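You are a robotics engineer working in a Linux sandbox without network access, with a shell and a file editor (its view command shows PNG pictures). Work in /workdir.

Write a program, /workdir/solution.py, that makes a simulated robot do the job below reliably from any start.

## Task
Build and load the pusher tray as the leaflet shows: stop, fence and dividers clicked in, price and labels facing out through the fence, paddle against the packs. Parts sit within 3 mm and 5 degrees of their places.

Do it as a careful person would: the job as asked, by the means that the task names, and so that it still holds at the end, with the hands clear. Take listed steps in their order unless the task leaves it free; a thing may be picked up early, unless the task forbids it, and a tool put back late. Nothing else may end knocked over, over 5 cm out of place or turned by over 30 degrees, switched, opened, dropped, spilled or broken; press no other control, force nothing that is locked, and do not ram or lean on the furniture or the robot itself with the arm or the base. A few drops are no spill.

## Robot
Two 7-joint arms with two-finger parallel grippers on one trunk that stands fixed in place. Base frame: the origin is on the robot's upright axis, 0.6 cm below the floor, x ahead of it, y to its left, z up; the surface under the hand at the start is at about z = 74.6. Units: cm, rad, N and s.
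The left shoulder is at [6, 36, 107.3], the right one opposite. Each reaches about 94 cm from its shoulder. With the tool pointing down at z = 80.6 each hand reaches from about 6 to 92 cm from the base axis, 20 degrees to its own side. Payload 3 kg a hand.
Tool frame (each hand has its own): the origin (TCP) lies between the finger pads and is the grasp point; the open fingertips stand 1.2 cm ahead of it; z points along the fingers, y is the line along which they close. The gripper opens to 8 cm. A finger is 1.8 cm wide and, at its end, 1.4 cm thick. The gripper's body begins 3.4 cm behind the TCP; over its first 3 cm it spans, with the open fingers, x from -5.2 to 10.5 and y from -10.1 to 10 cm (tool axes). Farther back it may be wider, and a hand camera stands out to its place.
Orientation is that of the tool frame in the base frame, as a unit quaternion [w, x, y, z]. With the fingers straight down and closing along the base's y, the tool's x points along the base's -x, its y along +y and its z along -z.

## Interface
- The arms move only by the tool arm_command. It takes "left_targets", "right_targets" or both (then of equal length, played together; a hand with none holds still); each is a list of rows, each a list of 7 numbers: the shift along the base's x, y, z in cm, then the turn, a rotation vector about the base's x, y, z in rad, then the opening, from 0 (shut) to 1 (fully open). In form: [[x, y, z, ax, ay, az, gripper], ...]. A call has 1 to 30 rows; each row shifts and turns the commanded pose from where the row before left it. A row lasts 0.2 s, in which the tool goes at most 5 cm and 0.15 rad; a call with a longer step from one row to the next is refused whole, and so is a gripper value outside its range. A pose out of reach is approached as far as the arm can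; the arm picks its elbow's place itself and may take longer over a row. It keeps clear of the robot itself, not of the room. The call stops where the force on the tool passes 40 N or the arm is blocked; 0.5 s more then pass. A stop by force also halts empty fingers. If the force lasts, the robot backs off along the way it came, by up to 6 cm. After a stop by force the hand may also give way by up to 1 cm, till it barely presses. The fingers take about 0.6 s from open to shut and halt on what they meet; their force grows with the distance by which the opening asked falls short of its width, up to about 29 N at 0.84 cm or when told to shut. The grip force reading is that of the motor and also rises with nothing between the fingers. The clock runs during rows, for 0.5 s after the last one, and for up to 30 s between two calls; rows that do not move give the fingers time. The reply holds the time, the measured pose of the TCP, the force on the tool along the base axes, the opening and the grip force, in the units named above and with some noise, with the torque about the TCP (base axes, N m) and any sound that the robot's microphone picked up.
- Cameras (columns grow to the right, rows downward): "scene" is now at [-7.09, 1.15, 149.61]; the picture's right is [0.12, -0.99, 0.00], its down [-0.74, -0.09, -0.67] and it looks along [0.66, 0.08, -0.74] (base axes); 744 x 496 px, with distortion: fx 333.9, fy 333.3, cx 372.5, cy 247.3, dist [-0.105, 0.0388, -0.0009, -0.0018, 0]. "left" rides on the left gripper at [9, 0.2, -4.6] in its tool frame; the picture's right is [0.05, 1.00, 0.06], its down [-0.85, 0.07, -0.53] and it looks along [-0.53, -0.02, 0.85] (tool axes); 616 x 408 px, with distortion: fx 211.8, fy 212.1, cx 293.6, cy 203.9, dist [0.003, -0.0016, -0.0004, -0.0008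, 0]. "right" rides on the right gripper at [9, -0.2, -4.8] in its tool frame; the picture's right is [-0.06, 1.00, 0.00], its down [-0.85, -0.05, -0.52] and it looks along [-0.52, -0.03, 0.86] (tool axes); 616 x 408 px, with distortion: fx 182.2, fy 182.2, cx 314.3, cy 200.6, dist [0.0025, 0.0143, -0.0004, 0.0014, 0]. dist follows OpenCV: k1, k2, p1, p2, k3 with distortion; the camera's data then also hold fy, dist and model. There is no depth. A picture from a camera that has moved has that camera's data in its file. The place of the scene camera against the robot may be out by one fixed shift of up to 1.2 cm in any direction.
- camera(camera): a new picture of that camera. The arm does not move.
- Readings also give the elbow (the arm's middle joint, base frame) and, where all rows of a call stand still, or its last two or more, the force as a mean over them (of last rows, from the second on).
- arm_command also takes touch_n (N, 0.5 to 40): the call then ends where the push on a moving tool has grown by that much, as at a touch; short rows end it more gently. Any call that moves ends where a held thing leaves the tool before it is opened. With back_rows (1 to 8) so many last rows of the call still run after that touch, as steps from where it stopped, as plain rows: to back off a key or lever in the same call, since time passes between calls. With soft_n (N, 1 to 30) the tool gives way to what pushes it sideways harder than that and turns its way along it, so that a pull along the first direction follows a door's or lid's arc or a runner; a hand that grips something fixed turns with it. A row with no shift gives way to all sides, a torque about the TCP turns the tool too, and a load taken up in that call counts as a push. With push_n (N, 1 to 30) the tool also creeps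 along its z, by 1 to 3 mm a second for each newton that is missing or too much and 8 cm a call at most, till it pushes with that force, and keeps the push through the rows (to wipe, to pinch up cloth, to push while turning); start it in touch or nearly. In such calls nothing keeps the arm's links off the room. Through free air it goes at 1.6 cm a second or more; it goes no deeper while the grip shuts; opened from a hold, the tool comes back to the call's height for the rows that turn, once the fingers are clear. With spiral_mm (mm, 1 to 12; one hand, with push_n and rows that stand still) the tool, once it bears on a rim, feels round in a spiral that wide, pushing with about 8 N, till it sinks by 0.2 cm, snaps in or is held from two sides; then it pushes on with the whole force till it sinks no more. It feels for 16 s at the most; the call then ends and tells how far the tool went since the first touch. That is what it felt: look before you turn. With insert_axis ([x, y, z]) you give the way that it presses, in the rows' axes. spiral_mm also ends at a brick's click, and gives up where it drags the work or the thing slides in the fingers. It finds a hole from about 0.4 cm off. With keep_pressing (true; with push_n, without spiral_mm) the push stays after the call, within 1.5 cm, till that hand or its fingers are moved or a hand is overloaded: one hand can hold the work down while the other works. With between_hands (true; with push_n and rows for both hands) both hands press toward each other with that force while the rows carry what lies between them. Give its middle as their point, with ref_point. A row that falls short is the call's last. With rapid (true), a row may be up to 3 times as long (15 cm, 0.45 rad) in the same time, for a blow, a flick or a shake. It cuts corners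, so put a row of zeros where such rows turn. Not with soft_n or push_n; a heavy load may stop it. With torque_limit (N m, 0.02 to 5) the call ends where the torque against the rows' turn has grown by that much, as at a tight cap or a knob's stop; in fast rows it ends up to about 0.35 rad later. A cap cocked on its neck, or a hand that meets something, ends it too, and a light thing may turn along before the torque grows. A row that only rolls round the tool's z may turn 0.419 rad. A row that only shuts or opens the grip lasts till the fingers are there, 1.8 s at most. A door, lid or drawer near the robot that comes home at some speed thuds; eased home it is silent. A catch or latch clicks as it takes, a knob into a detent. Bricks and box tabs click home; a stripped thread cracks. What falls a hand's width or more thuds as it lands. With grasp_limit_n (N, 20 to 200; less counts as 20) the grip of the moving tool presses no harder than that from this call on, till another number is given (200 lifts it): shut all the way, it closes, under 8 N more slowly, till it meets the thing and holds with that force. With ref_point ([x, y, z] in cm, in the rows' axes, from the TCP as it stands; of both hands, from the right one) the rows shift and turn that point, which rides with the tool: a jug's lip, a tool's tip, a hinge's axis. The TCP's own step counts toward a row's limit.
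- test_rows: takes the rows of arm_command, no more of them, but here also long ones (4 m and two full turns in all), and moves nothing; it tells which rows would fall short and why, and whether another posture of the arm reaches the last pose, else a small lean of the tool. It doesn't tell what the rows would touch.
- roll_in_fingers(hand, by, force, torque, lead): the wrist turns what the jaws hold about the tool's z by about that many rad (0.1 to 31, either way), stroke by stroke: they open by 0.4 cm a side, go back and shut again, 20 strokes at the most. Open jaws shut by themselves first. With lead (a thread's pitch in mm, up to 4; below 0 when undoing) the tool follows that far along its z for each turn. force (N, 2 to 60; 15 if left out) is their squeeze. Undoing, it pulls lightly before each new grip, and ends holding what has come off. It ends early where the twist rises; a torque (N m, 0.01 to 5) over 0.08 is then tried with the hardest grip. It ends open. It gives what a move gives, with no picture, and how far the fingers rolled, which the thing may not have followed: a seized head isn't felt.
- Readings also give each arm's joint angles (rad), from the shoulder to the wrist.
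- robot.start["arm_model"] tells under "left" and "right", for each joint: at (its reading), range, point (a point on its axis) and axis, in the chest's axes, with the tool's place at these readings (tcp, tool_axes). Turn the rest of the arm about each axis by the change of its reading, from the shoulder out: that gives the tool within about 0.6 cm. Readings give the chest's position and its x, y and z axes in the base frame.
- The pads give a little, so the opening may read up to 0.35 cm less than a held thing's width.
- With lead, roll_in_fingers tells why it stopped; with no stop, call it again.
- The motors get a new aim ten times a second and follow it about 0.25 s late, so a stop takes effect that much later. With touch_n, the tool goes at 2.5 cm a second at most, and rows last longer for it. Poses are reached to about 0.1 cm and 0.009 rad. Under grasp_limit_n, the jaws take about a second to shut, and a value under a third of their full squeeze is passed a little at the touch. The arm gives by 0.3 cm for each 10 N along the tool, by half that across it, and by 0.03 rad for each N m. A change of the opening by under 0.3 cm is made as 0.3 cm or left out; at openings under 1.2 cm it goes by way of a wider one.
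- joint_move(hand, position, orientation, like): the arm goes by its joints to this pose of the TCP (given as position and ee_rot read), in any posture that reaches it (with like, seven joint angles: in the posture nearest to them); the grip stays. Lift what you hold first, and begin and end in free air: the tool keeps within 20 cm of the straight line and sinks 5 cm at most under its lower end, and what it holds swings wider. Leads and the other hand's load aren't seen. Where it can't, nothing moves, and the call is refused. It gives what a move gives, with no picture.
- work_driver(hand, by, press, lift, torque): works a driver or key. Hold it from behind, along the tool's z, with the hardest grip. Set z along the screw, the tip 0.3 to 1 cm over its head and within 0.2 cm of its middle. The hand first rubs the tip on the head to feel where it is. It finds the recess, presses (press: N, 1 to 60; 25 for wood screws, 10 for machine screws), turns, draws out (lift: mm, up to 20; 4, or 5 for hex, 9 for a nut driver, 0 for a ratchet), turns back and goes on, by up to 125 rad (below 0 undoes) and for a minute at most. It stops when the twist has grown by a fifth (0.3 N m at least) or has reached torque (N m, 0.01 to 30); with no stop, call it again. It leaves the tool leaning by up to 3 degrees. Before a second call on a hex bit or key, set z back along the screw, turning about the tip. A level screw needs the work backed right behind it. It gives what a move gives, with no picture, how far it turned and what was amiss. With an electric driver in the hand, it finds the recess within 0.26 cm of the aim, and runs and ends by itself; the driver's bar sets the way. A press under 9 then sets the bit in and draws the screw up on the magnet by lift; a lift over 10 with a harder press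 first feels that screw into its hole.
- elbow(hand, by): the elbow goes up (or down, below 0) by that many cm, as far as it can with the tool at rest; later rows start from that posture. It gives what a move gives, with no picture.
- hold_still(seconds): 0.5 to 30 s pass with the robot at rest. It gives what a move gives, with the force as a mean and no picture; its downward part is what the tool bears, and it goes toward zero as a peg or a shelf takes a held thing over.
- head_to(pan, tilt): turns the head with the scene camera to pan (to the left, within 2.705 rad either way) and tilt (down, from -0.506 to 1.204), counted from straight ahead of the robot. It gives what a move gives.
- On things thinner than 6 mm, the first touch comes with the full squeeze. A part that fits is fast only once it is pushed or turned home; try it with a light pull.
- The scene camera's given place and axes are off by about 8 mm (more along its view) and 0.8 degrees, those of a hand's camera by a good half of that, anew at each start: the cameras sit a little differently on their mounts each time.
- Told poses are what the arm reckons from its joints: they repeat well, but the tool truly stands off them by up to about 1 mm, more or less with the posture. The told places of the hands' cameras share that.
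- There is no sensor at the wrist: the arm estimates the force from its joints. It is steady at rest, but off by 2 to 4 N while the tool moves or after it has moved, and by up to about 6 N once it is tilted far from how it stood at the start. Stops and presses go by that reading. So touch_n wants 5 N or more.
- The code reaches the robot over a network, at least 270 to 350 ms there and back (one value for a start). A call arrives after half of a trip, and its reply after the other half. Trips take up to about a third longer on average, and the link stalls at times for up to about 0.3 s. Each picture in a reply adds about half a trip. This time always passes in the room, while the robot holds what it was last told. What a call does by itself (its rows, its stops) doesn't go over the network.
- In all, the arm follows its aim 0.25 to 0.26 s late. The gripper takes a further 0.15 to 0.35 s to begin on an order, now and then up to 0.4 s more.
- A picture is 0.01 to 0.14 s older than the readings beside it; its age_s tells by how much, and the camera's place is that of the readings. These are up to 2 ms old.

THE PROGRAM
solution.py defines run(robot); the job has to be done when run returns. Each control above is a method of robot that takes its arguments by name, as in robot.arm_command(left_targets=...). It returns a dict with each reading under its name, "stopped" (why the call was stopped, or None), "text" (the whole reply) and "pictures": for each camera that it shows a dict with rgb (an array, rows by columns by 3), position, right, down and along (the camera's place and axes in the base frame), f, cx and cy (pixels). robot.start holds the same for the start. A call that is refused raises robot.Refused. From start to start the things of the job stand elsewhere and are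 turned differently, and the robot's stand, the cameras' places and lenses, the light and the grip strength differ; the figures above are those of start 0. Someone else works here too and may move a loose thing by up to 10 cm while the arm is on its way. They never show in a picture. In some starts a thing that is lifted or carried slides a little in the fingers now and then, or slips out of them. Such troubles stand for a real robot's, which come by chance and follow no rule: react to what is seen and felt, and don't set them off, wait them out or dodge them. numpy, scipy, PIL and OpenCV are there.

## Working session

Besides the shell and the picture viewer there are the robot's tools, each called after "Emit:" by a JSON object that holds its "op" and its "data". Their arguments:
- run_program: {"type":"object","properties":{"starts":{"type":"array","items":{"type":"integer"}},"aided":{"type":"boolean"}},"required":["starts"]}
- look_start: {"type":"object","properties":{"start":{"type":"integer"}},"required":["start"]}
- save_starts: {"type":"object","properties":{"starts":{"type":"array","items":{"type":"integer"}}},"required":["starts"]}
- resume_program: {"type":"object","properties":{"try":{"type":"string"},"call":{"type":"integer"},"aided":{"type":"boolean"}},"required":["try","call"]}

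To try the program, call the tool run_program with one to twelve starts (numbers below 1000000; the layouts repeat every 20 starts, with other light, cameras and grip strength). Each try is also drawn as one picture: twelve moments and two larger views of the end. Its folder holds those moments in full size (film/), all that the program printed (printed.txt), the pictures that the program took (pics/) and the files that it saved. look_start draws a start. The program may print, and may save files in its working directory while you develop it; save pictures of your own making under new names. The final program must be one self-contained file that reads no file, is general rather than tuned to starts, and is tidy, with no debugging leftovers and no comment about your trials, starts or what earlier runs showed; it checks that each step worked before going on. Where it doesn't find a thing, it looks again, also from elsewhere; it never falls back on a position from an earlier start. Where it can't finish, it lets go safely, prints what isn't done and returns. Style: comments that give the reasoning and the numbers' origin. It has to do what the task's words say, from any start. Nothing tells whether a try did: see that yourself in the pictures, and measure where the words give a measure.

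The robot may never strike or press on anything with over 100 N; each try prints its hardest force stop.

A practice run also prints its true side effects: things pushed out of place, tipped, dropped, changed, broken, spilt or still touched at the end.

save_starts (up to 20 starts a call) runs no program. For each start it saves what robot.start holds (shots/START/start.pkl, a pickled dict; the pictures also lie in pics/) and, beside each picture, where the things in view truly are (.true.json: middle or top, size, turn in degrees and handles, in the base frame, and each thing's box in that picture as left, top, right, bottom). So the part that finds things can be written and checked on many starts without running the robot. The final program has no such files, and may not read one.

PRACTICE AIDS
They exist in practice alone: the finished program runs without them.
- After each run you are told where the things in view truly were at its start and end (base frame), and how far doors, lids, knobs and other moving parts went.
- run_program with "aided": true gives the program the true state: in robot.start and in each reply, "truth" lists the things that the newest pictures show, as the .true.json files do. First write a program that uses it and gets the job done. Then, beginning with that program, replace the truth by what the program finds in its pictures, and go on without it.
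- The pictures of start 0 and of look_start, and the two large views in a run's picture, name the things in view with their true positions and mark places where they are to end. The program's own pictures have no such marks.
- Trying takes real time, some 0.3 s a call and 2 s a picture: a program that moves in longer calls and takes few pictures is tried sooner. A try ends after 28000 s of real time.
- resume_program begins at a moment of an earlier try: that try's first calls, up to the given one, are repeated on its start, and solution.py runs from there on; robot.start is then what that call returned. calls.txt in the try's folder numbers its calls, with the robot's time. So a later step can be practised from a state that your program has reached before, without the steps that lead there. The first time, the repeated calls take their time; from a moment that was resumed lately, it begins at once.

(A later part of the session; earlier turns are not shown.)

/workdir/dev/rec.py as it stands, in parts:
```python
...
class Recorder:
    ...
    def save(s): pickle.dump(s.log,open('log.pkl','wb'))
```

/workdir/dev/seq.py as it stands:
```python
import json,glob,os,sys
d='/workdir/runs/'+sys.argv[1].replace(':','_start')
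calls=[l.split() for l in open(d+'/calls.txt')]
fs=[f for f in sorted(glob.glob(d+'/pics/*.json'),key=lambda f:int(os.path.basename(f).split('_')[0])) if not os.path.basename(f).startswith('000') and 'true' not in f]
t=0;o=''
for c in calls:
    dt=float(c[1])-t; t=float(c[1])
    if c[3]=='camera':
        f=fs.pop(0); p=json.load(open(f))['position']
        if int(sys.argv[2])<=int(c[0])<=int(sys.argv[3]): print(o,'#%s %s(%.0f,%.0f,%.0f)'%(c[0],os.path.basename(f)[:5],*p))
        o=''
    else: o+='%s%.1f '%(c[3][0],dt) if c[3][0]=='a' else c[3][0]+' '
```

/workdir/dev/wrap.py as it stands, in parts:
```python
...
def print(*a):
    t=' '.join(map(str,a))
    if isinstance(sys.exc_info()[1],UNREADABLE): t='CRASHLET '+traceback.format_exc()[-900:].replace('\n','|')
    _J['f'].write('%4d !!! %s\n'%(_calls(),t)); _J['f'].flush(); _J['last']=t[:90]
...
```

Emit:
{"op": "run_program", "data": {"starts": [518], "aided": true}}

```text
start 518: the program ran to its end; ended at 1639 s after 863 calls; force stops 0; side effects: none; picture: runs/066_start518/film.png
truly, at the start (base frame, cm): pusher track middle [76.4, -10.8, 75.7], turned 79.0 degrees; pusher paddle middle [72.6, -30.1, 78.3], turned -110.0 degrees; coil spring middle [59.7, -36.6, 76.7], turned -132.0 degrees; sprout price card middle [80.8, 20.6, 77.8], turned -34.0 degrees; slim sprout pack middle [53.5, -30.1, 79.5], turned -104.0 degrees; slim sprout pack middle [70.8, 9.1, 79.5], turned 16.0 degrees; slim sprout pack middle [78.6, 32.6, 79.5], turned 0.0 degrees; rear stop middle [68.8, 23.9, 75.5], turned 115.0 degrees; clear fence middle [70.6, -42.9, 75.3], turned 62.0 degrees; lane divider middle [65.5, -8.6, 77.4], turned -110.0 degrees; lane divider middle [53.9, -4.1,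 77.4], turned -113.0 degrees; spring holder middle [59.7, -36.6, 75.5], turned -129.0 degrees
truly, at the end (base frame, cm): pusher track middle [76.4, -11.1, 75.7], turned 78.0 degrees; pusher paddle middle [77.1, -7.6, 79.5], turned 79.0 degrees; coil spring middle [77.3, -7.0, 78.5], turned -101.0 degrees; sprout price card middle [73.5, -24.6, 79.5], turned -12.0 degrees; slim sprout pack middle [74.3, -21.8, 81.5], turned -12.0 degrees; slim sprout pack middle [75.2, -16.9, 81.5], turned -11.0 degrees; slim sprout pack middle [76.2, -12.4, 81.5], turned -11.0 degrees; rear stop middle [78.8, 0.5, 77.1], turned 78.0 degrees; clear fence middle [73.6, -24.6, 77.6], turned 78.0 degrees; lane divider middle [70.8, -11.1, 78.1], turned -102.0 degrees; lane divider middle [81.4, -13.3, 78.1], turned -102.0 degrees
The tray is built and loaded.
```

```bash
cd /workdir && cat > solution.py <<'E'
def run(robot):
    print(robot.start.get("stopped"), "|", robot.start["text"][:420].replace("\n", " | "))
E
sed -n '509,526p;650,662p;886,906p' runs/065_start518/calls.txt; grep -n "def lower_into" -A48 src/h_hands.py; grep -n "def push_paddle" -A62 src/h_hands.py
```

```text
509 1048.1 s camera
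510 1048.7 s camera
511 1052.5 s arm_command
512 1054.2 s arm_command
513 1055.2 s arm_command
514 1056.3 s arm_command
515 1057.4 s arm_command
516 1058.4 s arm_command
517 1059.5 s arm_command
518 1062.3 s arm_command
519 1064.3 s arm_command
520 1066.5 s arm_command
521 1068.2 s arm_command
522 1069.7 s arm_command
523 1071.1 s arm_command
524 1072.3 s arm_command
525 1072.7 s camera
526 1073.2 s camera
650 1298.1 s joint_move
651 1298.4 s camera
652 1298.9 s camera
653 1307.5 s arm_command
654 1310.1 s joint_move
655 1310.5 s camera
656 1322.5 s joint_move
657 1323.7 s arm_command
658 1324.0 s camera
659 1334.4 s arm_command
660 1336.2 s arm_command
661 1337.3 s arm_command
662 1339.9 s arm_command
886 1743.0 s joint_move
887 1746.0 s joint_move
888 1746.3 s test_rows
889 1752.3 s arm_command
890 1753.4 s arm_command
891 1754.4 s arm_command
892 1755.5 s arm_command
893 1756.6 s arm_command
894 1757.7 s arm_command
895 1759.7 s arm_command
896 1760.9 s arm_command
897 1762.0 s arm_command
898 1763.1 s arm_command
899 1764.1 s arm_command
900 1765.6 s arm_command
901 1767.0 s arm_command
902 1768.5 s arm_command
903 1770.9 s joint_move
904 1773.3 s joint_move
905 1776.5 s joint_move
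906 1778.5 s joint_move
223:    def lower_into(self, arm, place, depth, across):
224-        """Lower the load, by feel, that deep between its guides to its place.
225-
226-        If it has landed on their rim more than once, it is tried a little aside along across, its own axis.
227-        """
228-        load = arm.load
229-        aside = (0, 0, 0.12, -0.12, 0.24, -0.24)[self.misses[load] % 6]
230-        tool = pose(aside * place[:3, :3] @ across) @ self.tool_for(arm, place)
231-        self.room.make_way(arm, [up(depth, tool), up(depth / 2, tool), tool])
232-        arm.go(up(depth + OVER - 0.5, tool), pace=0.3)
233-
234-        def height():
235-            arm.check_load()
236-            return arm.pose[2, 3] - tool[2, 3]
237-
238-        touched = arm.feel(arm.aim_for(up(depth + 0.5, tool)), step=0.4)
239-        if not touched:
240-            arm.settle(up(depth + 0.5, tool))
241-            touched = depth > 1.5 and (arm.feel(arm.aim_for(up(depth - 0.7, tool)))
242-                                       or arm.feel(arm.aim_for(up(0.5, tool)), step=0.35))
243-        touched = touched or arm.feel(arm.aim_for(up(-0.8, tool)))
244-        note("lower", load, None, aside, *step_between(tool, arm.pose)[:3], touched)  # DEV
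245-        if PROUD < height() < depth + 0.35:     # any higher, it must have slid down in the fingers
246-            self.wiggle(arm)
247-            arm.feel(up(-height() - 0.5, arm.aim))
248-            note("wiggled", load, None, *step_between(tool, arm.pose)[:3])  # DEV
249-        if height() > PROUD or height() < -0.35 and self.misses[load] < 2:
250-            self.misses[load] += 1
251-            arm.go(up(max(depth + 0.6 - height(), 0.5), arm.aim), pace=0.15)
252-            raise Trouble(f"the {load.kind.name} does not go into its seat")
253-
254-    def wiggle(self, arm):
255-        """Friction can hold a part on the bevel of its seat: circle and twist by a millimetre, under about 3 N."""
256-        about, twist = pose(arm.load.middle), 0.12 / arm.load.body.radius
257-        start = up(-0.12, arm.aim)
258-        arm.go(*[shift(0.12 * np.cos(a), 0.12 * np.sin(a)) @ about @ turn(twist * np.sin(1.5 * a) * Z)
259-                 @ inverse(about) @ start for a in np.arange(0, 720, 45) * DEG], start)
260-
261-    def reach(self, thing, options):
262-        """Choose where the shut fingertips go, from options (their poses in a frame, that frame's path, drawback).
263-
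264-        Gives the arm, and the tool's poses along the path.
265-        """
266-        room, choices, loose = self.room, [], self.room.movable_for(thing)
267-        moving_too = [t for t in room.things if t.base is thing or thing.kind is PADDLE and t.kind is PACK and t.base]
268-        for grasps, path, drawback in options:
269-            costs = drawback + sum(grasp_costs(room, thing, grasps, places, movable, slant=0.7).max(axis=0, initial=0)
270-                                   for places, movable in ((path[:1], loose), (path[1:], loose + moving_too)))
271-            costs += [[np.dot(apart(arm.pose, path[0] @ T), (0.002, 0.1)) for T in grasps.tools] for arm in room.arms]
291:    def push_paddle(self, paddle, to):
292-        """Push the paddle along the rail to that x. Gives the arm, and the tool's pose when it touches the paddle."""
293-        room, eyes, track = self.room, self.eyes, self.room.track
294-        side = np.sign(room.along(paddle) - to)
295-        point = ON_PLATE if side < 0 else ON_SPRING if any(t.base is paddle for t in room.things) else ON_CUP
296-        path = [paddle.pose, track.pose @ shift(to, 0, SLAB_TOP * track.scale)]
297-        arm, tools = self.reach(paddle, [(Grasps(pushes_on(paddle, point)), path, 0)])
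298-        arm.opening = 0
299-        room.bring(arm, self.clear_above(tools[0]), tools)
300-        if not eyes.confirm(paddle, eyes.views_at_hand(arm, paddle)):
301-            room.lost.append(paddle)
302-        tool = paddle.pose @ inverse(path[0]) @ tools[0]
303-        room.make_way(arm, [up(5, tool), *tools])
304-        if room.lost or apart(tool, tools[0])[0] > 1 or arm.feel(arm.aim_for(tool), step=0.4):
305-            arm.shunned.append(tool)
306-            raise Trouble("the paddle is not where it was")
307-        slack, stood = RUN_UP, track.pose
308-        # The track is so light that a paddle that sticks would take it along unfelt: each stroke is checked by eye.
309-        for most in (2.5, 4, 4, 4, 4, 4):
310-            left = side * (room.along(paddle) - to)
311-            if left < 0.06:
312-                break
313-            stroke, before = min(left - 0.3 * (left > 0.6) - 0.3 * slack, most), arm.pose
314-            way = -side * track.pose[:3, 0]
315-            arm.feel(arm.aim_for(pose((slack + stroke) * way) @ before), min(stroke / 4, 0.25) + 0.05, 12)
316-            expected = paddle.moved(pose(step_between(before, arm.pose)[:3] - slack * way) @ paddle.pose)
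317-            watched = not room.other(arm).parked()
318-            views = [eyes.picture(a) for a in room.arms] if watched else eyes.views_at_hand(arm, paddle)
319-            eyes.confirm(track, views)
320-            room.slide(paddle, room.along(expected))
321-            seen, slack = eyes.confirm(paddle, views), 0
322-            note("pushed", paddle, None, stroke, side * (room.along(paddle) - to), *arm.force)  # DEV
323-            if not seen or side * (room.along(paddle) - to) > left - stroke + 1:
324-                room.lost.append(paddle)
325-                break
326-            # The hand hides too much of the track's ends for a small shift of theirs to be believed.
327-            expected.pose = paddle.pose
328-            room.move(track, stood)
329-            room.slide(paddle, room.along(expected))
330-        tool = pose(-side * slack * track.pose[:3, 0]) @ arm.pose
331-        arm.go(pose(side * (RUN_UP - slack) * track.pose[:3, 0]) @ arm.aim, pace=0.1)
332-        self.lift_off(arm)
333-        if room.lost:
334-            raise Trouble("the paddle does not slide along the rail")
335-        return arm, tool
336-
337-    def push_on(self, arm, tool, way, stroke):
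338-        """Go back to the tool pose at which a push ended, and push that way by that stroke. Gives the new such pose."""
339-        start = pose(-RUN_UP * way) @ tool
340-        arm.opening = 0
341-        self.room.bring(arm, self.clear_above(start), [start])
342-        if arm.feel(arm.aim_for(start), step=0.4):
343-            raise Trouble("the fingertips do not get behind the paddle")
344-        arm.settle(start)
345-        for _ in range(8):      # a move may end a millimetre too far, so each takes only a share of what is left
346-            left = stroke - step_between(tool, arm.pose)[:3] @ way
347-            if left < 0.05 or arm.feel(pose(0.65 * left * way) @ arm.aim, 0.15, 12):
348-                break
349-        tool = arm.pose
350-        arm.go(arm.aim_for(start), pace=0.1)
351-        self.lift_off(arm)
352-        return tool
353-
```

Emit:
{"op": "resume_program", "data": {"try": "065_start518", "call": 653}}

```text
start 518: the program ran to its end; ended at 1307 s after 0 calls; force stops 1, the hardest at 62 N; side effects: pt divider1 is still touched; picture: runs/067_start518/film.png
truly, at the start (base frame, cm): pusher track middle [76.4, -10.8, 75.7], turned 79.0 degrees; pusher paddle middle [72.6, -30.1, 78.3], turned -110.0 degrees; coil spring middle [59.7, -36.6, 76.7], turned -132.0 degrees; sprout price card middle [80.8, 20.6, 77.8], turned -34.0 degrees; slim sprout pack middle [53.5, -30.1, 79.5], turned -104.0 degrees; slim sprout pack middle [70.8, 9.1, 79.5], turned 16.0 degrees; slim sprout pack middle [78.6, 32.6, 79.5], turned 0.0 degrees; rear stop middle [68.8, 23.9, 75.5], turned 115.0 degrees; clear fence middle [70.6, -42.9, 75.3], turned 62.0 degrees; lane divider middle [65.5, -8.6, 77.4], turned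 -110.0 degrees; lane divider middle [53.9, -4.1, 77.4], turned -113.0 degrees; spring holder middle [59.7, -36.6, 75.5], turned -129.0 degrees
truly, at the end (base frame, cm): pusher track middle [76.4, -10.8, 75.7], turned 78.0 degrees; pusher paddle middle [77.1, -7.3, 79.5], turned 78.0 degrees; coil spring middle [77.3, -6.6, 78.6], turned -102.0 degrees; sprout price card middle [72.1, -28.2, 76.1], turned 164.0 degrees; slim sprout pack middle [54.5, -19.6, 79.5], turned 0.0 degrees; slim sprout pack middle [74.2, -33.2, 79.5], turned -179.0 degrees; slim sprout pack middle [52.8, -30.0, 79.5], turned -60.0 degrees; rear stop middle [78.8, 0.8, 77.1], turned 78.0 degrees; clear fence middle [73.6, -24.8, 76.9], turned 78.0 degrees; lane divider middle [70.8, -10.9, 78.2], turned -102.0 degrees; lane divider middle [81.6, -13.0, 81.1], turned -101.0 degrees; leaflet middle [94.7, -24.3, 87.2], turned -109.0 degrees; card holder middle [80.7, 20.4, 75.5], turned -34.0 degrees; spring holder middle [59.7, -36.5, 75.5], turned -128.0 degrees
None | time: 1307.2 | left_position: [77.53, 0.03, 99.46] | left_ee_rot: [0.186, 0.628, 0.746, -0.117] | left_wrist_force: [0.1, -1.0, -1.5] | left_ft_torque: [0.05, -0.04, -0.02] | left_width: 7.97 | left_grip_force: 0.1 | left_joint angles: [0.372, 0.745, 0.056, 1.26, 0.384, 0.876, -1.201] | left_elbow: [31.4, 25.61, 125.0] | right_position: [81.48, -13.25, 83.52] | right_ee_rot: [0.001, -0.633, 0.774, 0.0] | right_wrist_force: [1.4, 0.8, -1.4
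```

```bash
cd /workdir && python - <<'E'
from PIL import Image, ImageDraw
import glob
d='runs/065_start518/pics/'
names=['560_l','561_r','576_l','577_r','583_r','602_l','614_l','615_r','707_r']
W,H=616,408
im=Image.new('RGB',(W*3,H*3))
for i,n in enumerate(names):
    f=[g for g in glob.glob(d+n+'*.png')][0]
    p=Image.open(f).convert('RGB'); ImageDraw.Draw(p).text((5,5),n,fill='yellow')
    im.paste(p,(W*(i%3),H*(i//3)))
im.save('tmp/m518.png')
E
```

```text
(no output)
```

View /workdir/tmp/m518.png

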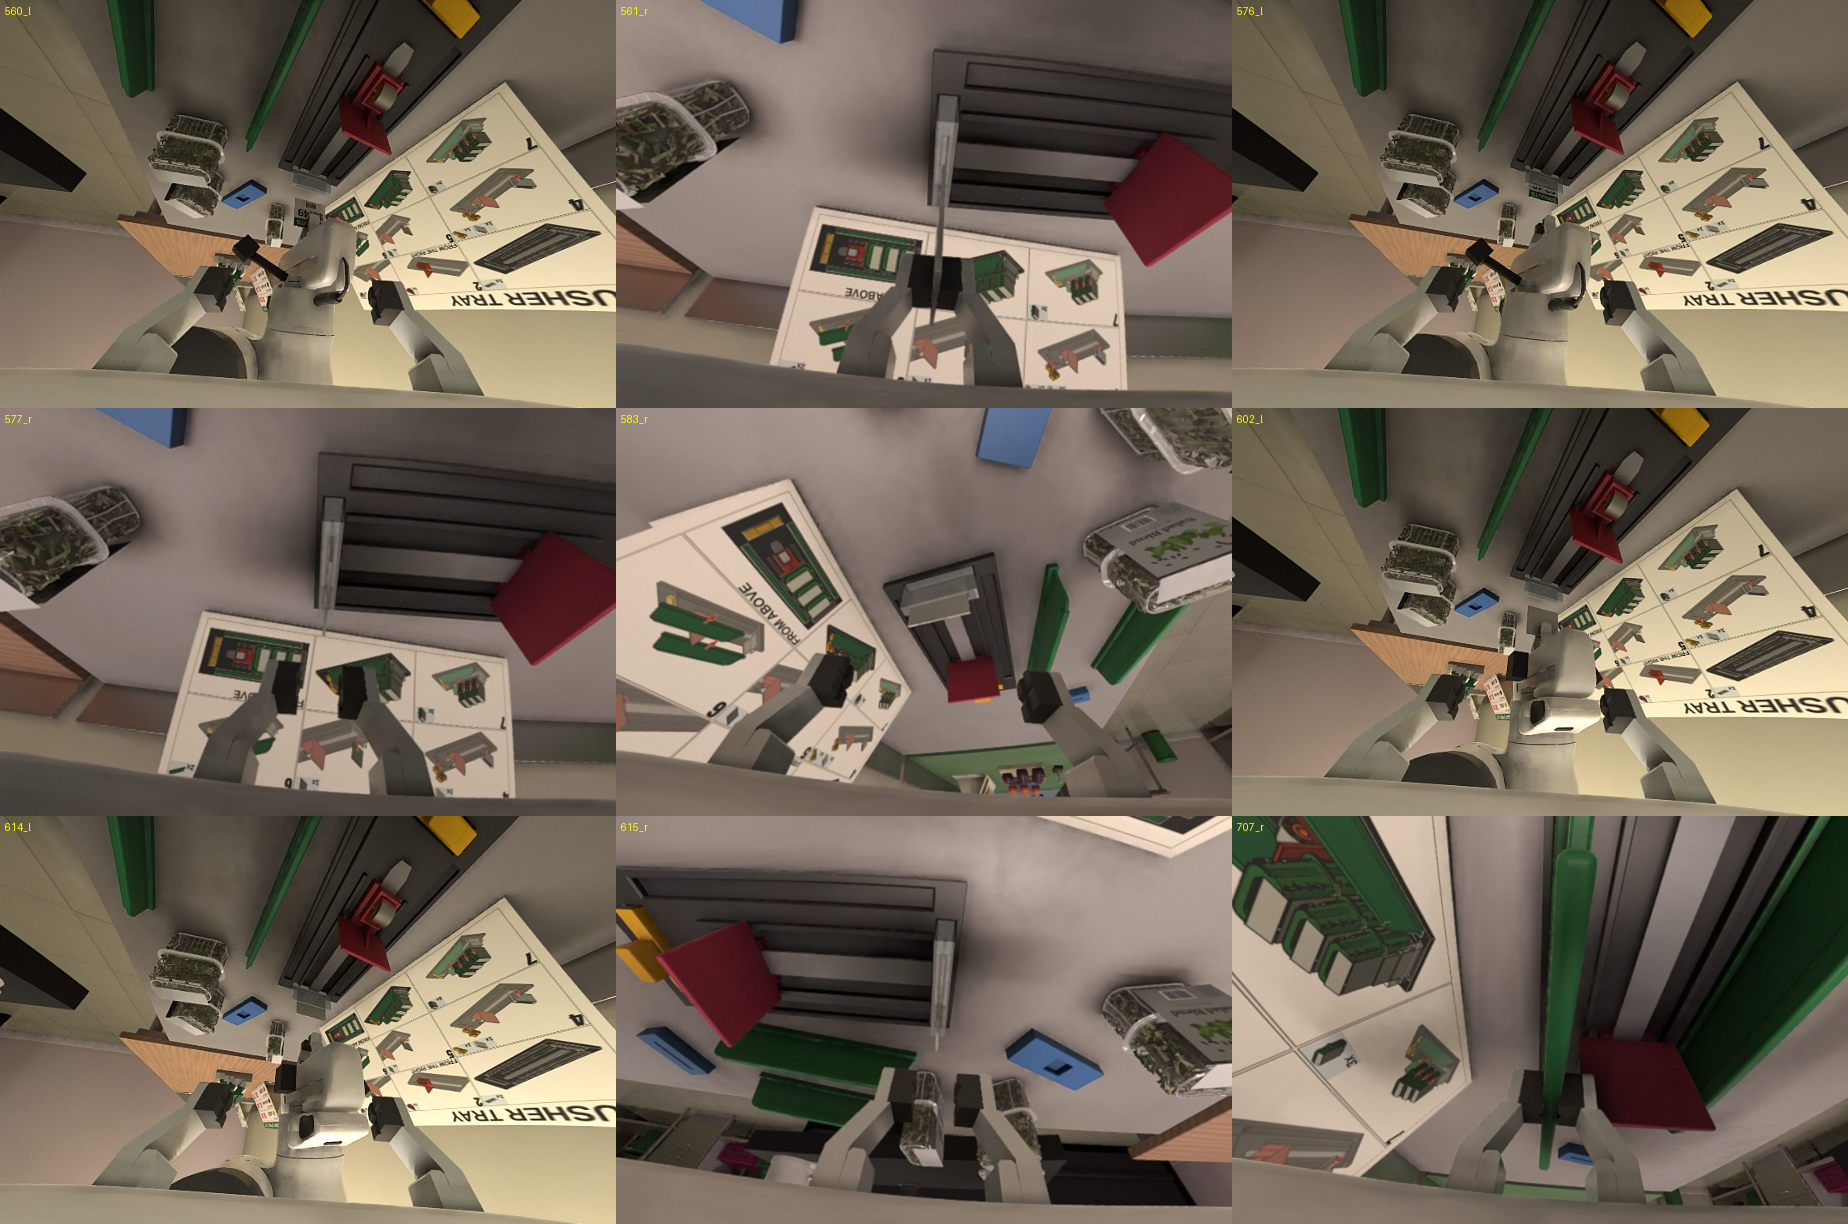

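Emit:
{"op": "resume_program", "data": {"try": "065_start518", "call": 289}}

```text
start 518: the program ran to its end; ended at 646 s after 0 calls; force stops 1, the hardest at 62 N; side effects: the hand isn't clear of pt fence; picture: runs/068_start518/film.png
truly, at the start (base frame, cm): pusher track middle [76.4, -10.8, 75.7], turned 79.0 degrees; pusher paddle middle [72.6, -30.1, 78.3], turned -110.0 degrees; coil spring middle [59.7, -36.6, 76.7], turned -132.0 degrees; sprout price card middle [80.8, 20.6, 77.8], turned -34.0 degrees; slim sprout pack middle [53.5, -30.1, 79.5], turned -104.0 degrees; slim sprout pack middle [70.8, 9.1, 79.5], turned 16.0 degrees; slim sprout pack middle [78.6, 32.6, 79.5], turned 0.0 degrees; rear stop middle [68.8, 23.9, 75.5], turned 115.0 degrees; clear fence middle [70.6, -42.9, 75.3], turned 62.0 degrees; lane divider middle [65.5, -8.6, 77.4], turned -110.0 degrees; lane divider middle [53.9, -4.1, 77.4], turned -113.0 degrees; spring holder middle [59.7, -36.6, 75.5], turned -129.0 degrees
truly, at the end (base frame, cm): pusher track middle [76.4, -10.8, 75.7], turned 79.0 degrees; pusher paddle middle [77.1, -7.3, 79.5], turned 78.0 degrees; coil spring middle [77.3, -6.6, 78.6], turned -102.0 degrees; sprout price card middle [80.8, 20.6, 77.8], turned -34.0 degrees; slim sprout pack middle [73.9, -33.1, 79.5], turned -179.0 degrees; slim sprout pack middle [78.6, 32.6, 79.5], turned 0.0 degrees; rear stop middle [68.8, 23.9, 75.5], turned 115.0 degrees; clear fence middle [65.0, 16.5, 76.9], turned 91.0 degrees; lane divider middle [65.5, -8.6, 77.4], turned -110.0 degrees; lane divider middle [53.9, -4.1, 77.4], turned -113.0 degrees; card holder middle [80.7, 20.5, 75.5], turned -34.0 degrees
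None | time: 646.0 | left_position: [38.0, 61.92, 110.01] | left_ee_rot: [-0.001, -0.296, 0.955, 0.0] | left_wrist_force: [1.3, -2.1, 0.0] | left_ft_torque: [0.2, 0.04, -0.12] | left_width: 7.95 | left_grip_force: 0.1 | left_joint angles: [-0.66, -0.436, -0.019, 2.443, -0.009, 1.136, -0.072] | left_elbow: [1.2, 32.51, 139.4] | right_position: [64.9, 16.44, 81.42] | right_ee_rot: [0.045, -0.008, 0.999, 0.001] | right_wrist_force: [0.8, 0.3, -1.2]
```

```bash
cd /workdir && python dev/seq.py 065:518 0 60; python dev/seq.py 065:518 400 425; sed -n 1,222p src/h_hands.py
```

```text
a1.1 j a1.2 j  #5 006_s(-8,-1,149)
j j  #8 010_l(77,11,95)
j  #10 013_l(60,1,102)
j  #12 015_l(63,-4,94)
j  #14 018_l(58,-19,94)
j j j j  #19 024_r(74,-27,99)
j  #21 027_r(58,-17,102)
j  #23 030_r(67,-12,97)
j  #25 032_r(68,4,98)
j j j j  #30 039_l(50,-1,111)
j  #32 042_l(68,24,103)
j  #34 044_l(62,9,106)
j  #36 047_l(61,21,113)
j j j  #40 052_r(50,-16,111)
j  #42 054_r(68,-39,104)
j  #44 057_r(66,-25,106)
j  #46 059_r(61,-40,113)
j t  #49 063_r(82,-31,91)
a2.6  #51 065_r(82,-31,88)
a1.7 j  #54 069_r(66,-44,100)
j  #56 071_r(67,-31,104)
j j  #59 075_r(54,-32,98)
a2.9 a1.7 a1.0 a1.1 a1.0 a1.0 a3.6 a1.7 a1.4 a1.5 a1.6 j j a1.7 j t a1.9 a2.2 a1.9 a2.0 a1.0 a1.1 a1.0 a1.1 a1.0 a1.2 a1.0 a1.6 a1.6 j t a2.1 a1.9 a1.7 a1.1 a1.1 a1.0 a1.1 a1.0 a1.0 a1.1 a1.7 a1.7 a1.7 j  #418 465_l(88,31,91)
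a7.2 j a1.0 t  #423 471_l(69,33,91)
# ---------------------------------------------------------------------------------------------
# Handling: taking, carrying, setting down and pressing
# ---------------------------------------------------------------------------------------------

GENTLE, FIRM = 20, 200      # limits of the grip's force: the least there is, and none
OVER = 2.5          # a load is looked at this far above the highest thing that it is to pass
PROUD = 0.42        # till it is pressed, a part stands up to 0.3 above its socket's floor; on the rim, 0.6


class Hands:
    def __init__(self, room, eyes):
        self.room, self.eyes = room, eyes
        self.misses = collections.Counter()     # how often each part has not gone into its seat
        self.false_alarms = collections.defaultdict(list)   # from where each thing seemed gone, and was not
        self.in_the_way = None      # what is being set aside

    def clear_above(self, tool, least=4):
        """The tool pose raised till the whole hand is above anything that may stand on the table."""
        centres, radii = hand_balls(tool, OPEN)
        return up(max(self.room.table + TALLEST + 0.5 - (centres[..., 2] - radii).min(), least), tool)

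    def back_off(self):
        """After a mishap: note what has slipped out, and lift the hands off whatever they are near."""
        room = self.room
        for arm in room.arms:
            if arm.load and not arm.holding():
                room.lost.append(arm.load)
                arm.load = None
            if not arm.load and arm.width < OPEN - 0.5:
                arm.set_opening(min(arm.width + 1.5, OPEN))
            if arm.pose[2, 3] < room.table + 2 * TALLEST and room.passing_gaps(arm, [arm.pose], arm.joints)[0, 0] < 1:
                arm.feel(up(3.5, arm.aim), step=0.4, force=12)

    def start_over(self):
        """Before a step is tried: find what is lost, and put down what is only held to get it out of the way."""
        self.eyes.find_lost()
        if self.in_the_way and self.room.holder(self.in_the_way):
            self.set_aside(self.in_the_way)
        self.in_the_way = None

    def opening_for(self, tool, thing, width, spare):
        """The widest opening, up to so much more than the thing's width, that its neighbours allow."""
        openings = np.minimum(width + np.linspace(spare, SLACK, 5), OPEN)
        gaps = self.room.gaps_to([t for t in self.room.things if t is not thing], *hand_balls([tool] * 5, openings))
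        return openings[np.argmax(gaps >= min(0.4, gaps[-1] - 0.01))]

    def still_there(self, arm, thing):
        """Look whether the thing and its neighbours are as planned; find them again if they are not."""
        view, planned = self.eyes.picture(arm), thing.pose
        lost = [other for other in self.eyes.strayed(view) if other is not thing.carrier]
        # From some sides a thing's edges hardly show; then its colour has to do.
        if not self.eyes.confirm(thing, [view]) and agreement(thing, [view], self.room.besides(thing)) < 0.6:
            lost.append(thing)
        lost = {other: other.pose for other in lost
                if all(np.linalg.norm(view.eye - eye) > 5 for eye in self.false_alarms[other])}
        distance, angle = thing.off(planned)
        if not lost and distance < 1 and angle < 12 * DEG:
            return True
        self.room.lost += lost
        arm.go(self.clear_above(arm.aim), pace=0.5)
        self.eyes.find_lost()
        for other, before in lost.items():
            if other.off(before)[0] < 1:
                self.false_alarms[other].append(view.eye)
        return False

    def grip(self, thing, move):
        """Shut the fingers on the thing. Tells whether it was still where the move was planned for."""
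        room, arm, held = self.room, move.arm, self.room.holder(thing)
        # The hand comes in as steeply as its pads allow, from where the fingertips are 1 cm clear of the thing.
        closing = move.grasp[:3, 1]
        back = unit(thing.pose[2, :3] - closing * (thing.pose[2, :3] @ closing))
        near = pose(back * max(((thing.body.corners - move.grasp[:3, 3]) @ back).max() + FINGERTIP + 1, 2)) @ move.grasp
        if not held:
            room.park(room.other(arm))
        arm.opening = OPEN
        room.bring(arm, self.clear_above(thing.pose @ near, 1.5), [thing.pose @ move.grasp])
        if not held and not self.still_there(arm, thing):
            return False
        touched = False
        if apart(arm.aim, thing.pose @ near)[0] > 2:
            touched = arm.feel(thing.pose @ near, step=0.5, force=8)
            if not touched and not self.still_there(arm, thing):
                return False
        tool = thing.pose @ move.grasp
        if not touched:
            arm.opening = self.opening_for(tool, thing, move.width, 2.4)
            arm.go(thing.pose @ near, pace=0.3)
            # A divider on its side is so low that the fingers need all the depth there is.
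            lying = thing.kind is DIVIDER and move.width > 1
            if arm.feel(arm.aim_for(up(-0.5 * lying, tool)), step=0.25):
                touched = arm.pose[2, 3] > tool[2, 3] + 0.35 + 0.3 * lying
                arm.go(up(0.1, arm.aim))
        if not touched:
            if move.width < 0.7:        # a thin thing is met with the full squeeze, so the jaws get no run-up
                arm.set_opening(1.2)
            arm.set_opening(0, grasp_limit_n=GENTLE if thing.kind is PACK else FIRM)
        note("grip", thing, None, touched, arm.width, move.width, *step_between(tool, arm.pose)[:3])  # DEV
        taper = PACK_TAPER * (thing.kind is PACK)
        if touched or not max(move.width - taper - 0.45, move.width / 3) < arm.width < move.width + 0.2:
            arm.shunned.append(tool)
            room.lost += [] if held else [thing]
            raise Trouble(f"the fingers missed the {thing.kind.name}")
        if taper and (arm.width < move.width - taper / 2) != (move.grasp[2, 3] < thing.body.middle[2]):
            thing.pose = thing.pose @ shift(z=thing.body.high[2]) @ turn(np.pi * Y)     # its ends look much alike
            raise Trouble("by its width, the pack lies the other way up")
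        # The jaws have centred and squared the thing between them.
        arm.hold = pose((inverse(arm.pose) @ tool)[:3, 3] * [1, 0, 1]) @ move.hold
        arm.load, arm.gripped, thing.base = thing, arm.width, None
        return True

    def fetch(self, thing, goals, lift=3.5):
        """Get the thing into a hand that can take it to a goal; goals() gives them and their drawbacks."""
        room = self.room
        for _ in range(10):
            held = room.holder(thing)
            move = plan(room, thing, *goals(), room.movable_for(thing))
            if not move:
                if not held and thing.kind is not CARD:
                    self.nudge(thing)
                raise Trouble(f"there is no way to take the {thing.kind.name} to its place as it lies")
            note("plan", thing, None, plan.cost[0], move.arm.side, move.final, len(move.blockers))  # DEV
            if move.blockers:
                self.set_aside(move.blockers[0])
                continue
            if not held:
                if not self.grip(thing, move):
                    continue
                move.arm.go(up(lift, move.arm.aim), pace=0.2)
                move.arm.check_load()
            if move.final:
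                return move
            (self.hand_over if move.taker else self.set_down)(move)
        raise Trouble(f"could not get hold of the {thing.kind.name}")

    def set_aside(self, thing):
        """Leave the thing where it hinders least, and upright if that can be done."""
        def goals():
            places = self.room.resting_places(thing)
            return places, [self.room.crowding(thing, T) + 2 * DETOUR * (1 - T[2, 2]) for T in places]

        self.in_the_way = thing
        self.set_down(self.fetch(thing, goals))
        self.in_the_way = None

    def get_rid_of_load(self, arm):
        """Leave the load on a free spot, or failing that on whatever is under it."""
        try:
            self.set_aside(arm.load)
        except Trouble:
            if arm.load:
                arm.feel(up(self.room.table - arm.aim[2, 3], arm.aim), step=0.3)
                self.release(arm, arm.load.pose)

    def tool_for(self, arm, place, short=0.2):
        """The tool pose that puts the load at that place, or little short of it, however it now sits in the fingers."""
        tool, grasp = place @ inverse(arm.hold), Grasps([(inverse(arm.hold), arm.width - SLACK / 2, 0)])
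        costs = grasp_costs(self.room, arm.load, grasp, [up(short, place)])
        if np.isinf(costs[0, self.room.arms.index(arm), 0]) or apart(arm.pose, tool)[1] > 25 * DEG:
            raise Trouble(f"the {arm.load.kind.name} does not sit in the fingers as planned")
        return tool

    def set_down(self, move):
        room, arm, thing = self.room, move.arm, move.arm.load
        tool = move.place @ inverse(arm.hold)
        room.bring(arm, up(OVER, tool), [tool])
        self.eyes.measure_load(arm, self.eyes.views_at_hand(arm, arm.load), with_track=False)
        tool = self.tool_for(arm, move.place, short=1.5)
        room.make_way(arm, [tool])
        arm.go(up(OVER - 0.5, tool), pace=0.3)
        if not arm.feel(up(0.5, tool), step=0.3):
            arm.feel(arm.aim_for(up(-1.5, tool)))
        note("down", thing, None, arm.pose[2, 3] - tool[2, 3])  # DEV
        if arm.pose[2, 3] > tool[2, 3] + 1.5:
            arm.shunned.append(tool)
            raise Trouble(f"something lies where the {thing.kind.name} was to be set down")
        self.release(arm, move.place)
        if thing.kind is PADDLE and move.place[2, 2] < -0.5:    # it has toppled
            self.eyes.locate(thing)

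    def hand_over(self, move):
        arm, thing = move.arm, move.arm.load
        self.room.bring(arm, move.place @ inverse(arm.hold))
        if not self.eyes.measure_load(arm, self.eyes.views_at_hand(arm, arm.load), with_track=False):
            arm.shunned.append(arm.pose)
            raise Trouble(f"the {thing.kind.name} is not to be made out in the fingers")
        self.grip(thing, move.taker)
        arm.load = None
        arm.set_opening(OPEN)
        arm.go(arm.aim @ shift(z=-7), pace=0.3)

    def release(self, arm, place, base=None):
        """Let go of the load, which then lies at that place, and take the hand up."""
        arm.check_load()
        thing, arm.load = arm.load, None
        thing.base = base
        self.room.move(thing, place)
        arm.set_opening(self.opening_for(arm.pose, thing, arm.width, 1.6))
        self.lift_off(arm)

    def lift_off(self, arm):
        arm.go(up(2, arm.aim), pace=0.15)
        self.room.make_way(arm, [self.clear_above(arm.aim)])
        arm.go(self.clear_above(arm.aim), pace=0.5)

    def hold_over(self, arm, base, seat, depth):
        """Bring the load above its seat in the base, and measure both with both hands' cameras."""
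        room, eyes, watcher = self.room, self.eyes, self.room.other(arm)
        for _ in range(3):
            tool = base.pose @ seat @ inverse(arm.hold)
            room.bring(arm, up(depth + OVER, tool), [up(depth, tool), tool])
            views = eyes.views_at_hand(arm, arm.load)
            if not eyes.confirm(room.track, views):
                eyes.search(room.track, eyes.area(room.track.middle, 14, 14, 1), views)
            elif not eyes.measure_load(arm, views, with_track=True):
                watcher.shunned.append(watcher.pose)
            elif np.linalg.norm((base.pose @ seat @ inverse(arm.hold) - tool)[:2, 3]) < 3:
                if base is not room.track:
                    eyes.confirm(base, views)
                return
        raise Trouble(f"the {arm.load.kind.name} is not to be made out in the fingers")
```

Emit:
{"op": "resume_program", "data": {"try": "065_start518", "call": 215}}

```text
start 518: the program ran to its end; ended at 482 s after 0 calls; force stops 1, the hardest at 62 N; side effects: pt fence is still touched; picture: runs/069_start518/film.png
truly, at the start (base frame, cm): pusher track middle [76.4, -10.8, 75.7], turned 79.0 degrees; pusher paddle middle [72.6, -30.1, 78.3], turned -110.0 degrees; coil spring middle [59.7, -36.6, 76.7], turned -132.0 degrees; sprout price card middle [80.8, 20.6, 77.8], turned -34.0 degrees; slim sprout pack middle [53.5, -30.1, 79.5], turned -104.0 degrees; slim sprout pack middle [70.8, 9.1, 79.5], turned 16.0 degrees; slim sprout pack middle [78.6, 32.6, 79.5], turned 0.0 degrees; rear stop middle [68.8, 23.9, 75.5], turned 115.0 degrees; clear fence middle [70.6, -42.9, 75.3], turned 62.0 degrees; lane divider middle [65.5, -8.6, 77.4], turned -110.0 degrees; lane divider middle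 [53.9, -4.1, 77.4], turned -113.0 degrees; spring holder middle [59.7, -36.6, 75.5], turned -129.0 degrees
truly, at the end (base frame, cm): pusher track middle [76.4, -10.8, 75.7], turned 79.0 degrees; pusher paddle middle [77.1, -7.3, 79.5], turned 78.0 degrees; coil spring middle [77.3, -6.6, 78.6], turned -102.0 degrees; sprout price card middle [80.8, 20.6, 77.8], turned -34.0 degrees; slim sprout pack middle [54.5, -19.6, 79.5], turned 0.0 degrees; slim sprout pack middle [73.9, -33.1, 79.5], turned -179.0 degrees; slim sprout pack middle [78.6, 32.6, 79.5], turned 0.0 degrees; rear stop middle [68.8, 23.9, 75.5], turned 115.0 degrees; clear fence middle [73.9, -4.4, 89.9], turned -29.0 degrees; lane divider middle [65.5, -8.6, 77.4], turned -110.0 degrees; lane divider middle [53.9, -4.1, 77.4], turned -113.0 degrees; leaflet middle [94.7, -24.3, 87.2], turned -109.0 degrees; card holder middle [80.7, 20.5, 75.5], turned -34.0 degrees; spring holder middle [59.7, -36.5, 75.5], turned -128.0 degrees
None | time: 482.3 | left_position: [38.01, 61.97, 109.99] | left_ee_rot: [0.0, -0.293, 0.956, 0.0] | left_wrist_force: [-0.7, -0.3, -0.3] | left_ft_torque: [-0.18, -0.08, -0.07] | left_width: 7.97 | left_grip_force: 0.1 | left_joint angles: [-0.66, -0.436, -0.021, 2.442, -0.009, 1.136, -0.079] | left_elbow: [1.3, 32.51, 139.4] | right_position: [72.91, -6.75, 91.72] | right_ee_rot: [-0.162, -0.143, 0.9, 0.379] | right_wrist_force: [0.7, -0.1, -
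```

Emit:
{"op": "resume_program", "data": {"try": "065_start518", "call": 193}}

```text
start 518: the program ran to its end; ended at 425 s after 0 calls; force stops 1, the hardest at 62 N; side effects: pt spring is still touched; picture: runs/070_start518/film.png
truly, at the start (base frame, cm): pusher track middle [76.4, -10.8, 75.7], turned 79.0 degrees; pusher paddle middle [72.6, -30.1, 78.3], turned -110.0 degrees; coil spring middle [59.7, -36.6, 76.7], turned -132.0 degrees; sprout price card middle [80.8, 20.6, 77.8], turned -34.0 degrees; slim sprout pack middle [53.5, -30.1, 79.5], turned -104.0 degrees; slim sprout pack middle [70.8, 9.1, 79.5], turned 16.0 degrees; slim sprout pack middle [78.6, 32.6, 79.5], turned 0.0 degrees; rear stop middle [68.8, 23.9, 75.5], turned 115.0 degrees; clear fence middle [70.6, -42.9, 75.3], turned 62.0 degrees; lane divider middle [65.5, -8.6, 77.4], turned -110.0 degrees; lane divider middle [53.9, -4.1, 77.4], turned -113.0 degrees; spring holder middle [59.7, -36.6, 75.5], turned -129.0 degrees
truly, at the end (base frame, cm): pusher track middle [76.4, -10.8, 75.7], turned 79.0 degrees; pusher paddle middle [77.0, -7.6, 79.5], turned 78.0 degrees; sprout price card middle [80.8, 20.6, 77.8], turned -34.0 degrees; slim sprout pack middle [54.5, -19.6, 79.5], turned 0.0 degrees; slim sprout pack middle [73.9, -33.1, 79.5], turned -179.0 degrees; slim sprout pack middle [78.6, 32.6, 79.5], turned 0.0 degrees; rear stop middle [68.8, 23.9, 75.5], turned 115.0 degrees; lane divider middle [65.5, -8.6, 77.4], turned -110.0 degrees; lane divider middle [53.9, -4.1, 77.4], turned -113.0 degrees; leaflet middle [94.7, -24.3, 87.2], turned -109.0 degrees; card holder middle [80.7, 20.5, 75.5], turned -34.0 degrees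; spring holder middle [59.7, -36.5, 75.5], turned -128.0 degrees
None | time: 424.3 | left_position: [60.42, 6.99, 99.38] | left_ee_rot: [0.213, 0.372, 0.902, -0.055] | left_wrist_force: [0.9, -1.5, -2.0] | left_ft_torque: [0.09, 0.06, -0.05] | left_width: 7.97 | left_grip_force: 0.1 | left_joint angles: [0.496, 0.154, 0.002, 2.246, 0.208, 0.307, -0.471] | left_elbow: [17.4, 29.81, 137.3] | right_position: [77.22, -6.51, 81.38] | right_ee_rot: [0.001, -0.625, 0.781, 0.002] | right_wrist_force: [0.5, -1.0, 0.0
```

Emit:
{"op": "resume_program", "data": {"try": "065_start518", "call": 111}}

```text
start 518: the program ran to its end; ended at 262 s after 0 calls; force stops 1, the hardest at 62 N; side effects: pt pack1 is still touched; picture: runs/071_start518/film.png
truly, at the start (base frame, cm): pusher track middle [76.4, -10.8, 75.7], turned 79.0 degrees; pusher paddle middle [72.6, -30.1, 78.3], turned -110.0 degrees; coil spring middle [59.7, -36.6, 76.7], turned -132.0 degrees; sprout price card middle [80.8, 20.6, 77.8], turned -34.0 degrees; slim sprout pack middle [53.5, -30.1, 79.5], turned -104.0 degrees; slim sprout pack middle [70.8, 9.1, 79.5], turned 16.0 degrees; slim sprout pack middle [78.6, 32.6, 79.5], turned 0.0 degrees; rear stop middle [68.8, 23.9, 75.5], turned 115.0 degrees; clear fence middle [70.6, -42.9, 75.3], turned 62.0 degrees; lane divider middle [65.5, -8.6, 77.4], turned -110.0 degrees; lane divider middle [53.9, -4.1, 77.4], turned -113.0 degrees; spring holder middle [59.7, -36.6, 75.5], turned -129.0 degrees
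truly, at the end (base frame, cm): pusher track middle [76.4, -10.8, 75.7], turned 79.0 degrees; pusher paddle middle [78.8, 0.7, 79.5], turned 78.0 degrees; coil spring middle [59.7, -36.6, 76.7], turned -132.0 degrees; sprout price card middle [80.8, 20.6, 77.8], turned -34.0 degrees; slim sprout pack middle [53.5, -30.1, 79.5], turned -104.0 degrees; slim sprout pack middle [74.0, -33.1, 79.5], turned -179.0 degrees; slim sprout pack middle [78.6, 32.6, 79.5], turned 0.0 degrees; rear stop middle [68.8, 23.9, 75.5], turned 115.0 degrees; clear fence middle [70.6, -42.9, 75.3], turned 62.0 degrees; lane divider middle [65.5, -8.6, 77.4], turned -110.0 degrees; lane divider middle [53.9, -4.1, 77.4], turned -113.0 degrees; spring holder middle [59.7, -36.6, 75.5], turned -129.0 degrees; leaflet middle [94.7, -24.3, 87.2], turned -109.0 degrees
stopped in row 8 (right hand): the force on the tool changed by as much as was asked; the commanded pose now lies on the row's line, as far along as the tool got | time: 261.7 | left_position: [66.42, -16.47, 97.68] | left_ee_rot: [0.195, 0.553, 0.804, -0.102] | left_wrist_force: [-1.3, -0.1, -1.3] | left_ft_torque: [-0.11, -0.29, 0.05] | left_width: 7.99 | left_grip_force: 0.1 | left_joint angles: [0.668, 0.702, 0.038, 1.417, 0.241, 0.625, -0.679] | left_elbow: [26.8, 19.21, 126.1] | right_position: [73.93, -33.05, 83.94] | right_ee_rot: [-0.002, 0.999, 0.002, -0.044] | right_wrist_force: [1.7, 0.1
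```

Emit:
{"op": "resume_program", "data": {"try": "065_start518", "call": 70}}

```text
start 518: the program ran to its end; ended at 178 s after 0 calls; force stops 1, the hardest at 62 N; side effects: the hand isn't clear of pt paddle; picture: runs/072_start518/film.png
truly, at the start (base frame, cm): pusher track middle [76.4, -10.8, 75.7], turned 79.0 degrees; pusher paddle middle [72.6, -30.1, 78.3], turned -110.0 degrees; coil spring middle [59.7, -36.6, 76.7], turned -132.0 degrees; sprout price card middle [80.8, 20.6, 77.8], turned -34.0 degrees; slim sprout pack middle [53.5, -30.1, 79.5], turned -104.0 degrees; slim sprout pack middle [70.8, 9.1, 79.5], turned 16.0 degrees; slim sprout pack middle [78.6, 32.6, 79.5], turned 0.0 degrees; rear stop middle [68.8, 23.9, 75.5], turned 115.0 degrees; clear fence middle [70.6, -42.9, 75.3], turned 62.0 degrees; lane divider middle [65.5, -8.6, 77.4], turned -110.0 degrees; lane divider middle [53.9, -4.1, 77.4], turned -113.0 degrees; spring holder middle [59.7, -36.6, 75.5], turned -129.0 degrees
truly, at the end (base frame, cm): pusher track middle [76.4, -10.8, 75.7], turned 79.0 degrees; pusher paddle middle [73.1, -37.5, 78.3], turned -109.0 degrees; coil spring middle [59.7, -36.6, 76.7], turned -132.0 degrees; sprout price card middle [80.8, 20.6, 77.8], turned -34.0 degrees; slim sprout pack middle [53.5, -30.1, 79.5], turned -104.0 degrees; slim sprout pack middle [70.8, 9.1, 79.5], turned 16.0 degrees; slim sprout pack middle [78.6, 32.6, 79.5], turned 0.0 degrees; rear stop middle [68.8, 23.9, 75.5], turned 115.0 degrees; clear fence middle [70.6, -42.9, 75.3], turned 62.0 degrees; lane divider middle [65.5, -8.6, 77.4], turned -110.0 degrees; lane divider middle [53.9, -4.1, 77.4], turned -113.0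 degrees; spring holder middle [59.7, -36.6, 75.5], turned -129.0 degrees; leaflet middle [94.7, -24.3, 87.2], turned -109.0 degrees
stopped in row 1 (right hand): the force on the tool passed its limit at 62 N (the readings are from after the stop); the commanded pose is now the measured one | time: 177.4 | left_position: [38.01, 61.98, 109.98] | left_ee_rot: [-0.001, -0.297, 0.955, -0.001] | left_wrist_force: [0.2, -0.1, 0.1] | left_mean force: [0.21, -0.48, 0.06] | left_ft_torque: [0.08, -0.04, 0.14] | left_width: 7.99 | left_grip_force: 0.0 | left_joint angles: [-0.658, -0.435, -0.021, 2.442, -0.009, 1.136, -0.073] | left_elbow: [1.3, 32.61, 139.41] | right_position: [73.76, -35.33, 81.54] | right_ee_rot: [-0.041, 0.164, 0.9
```

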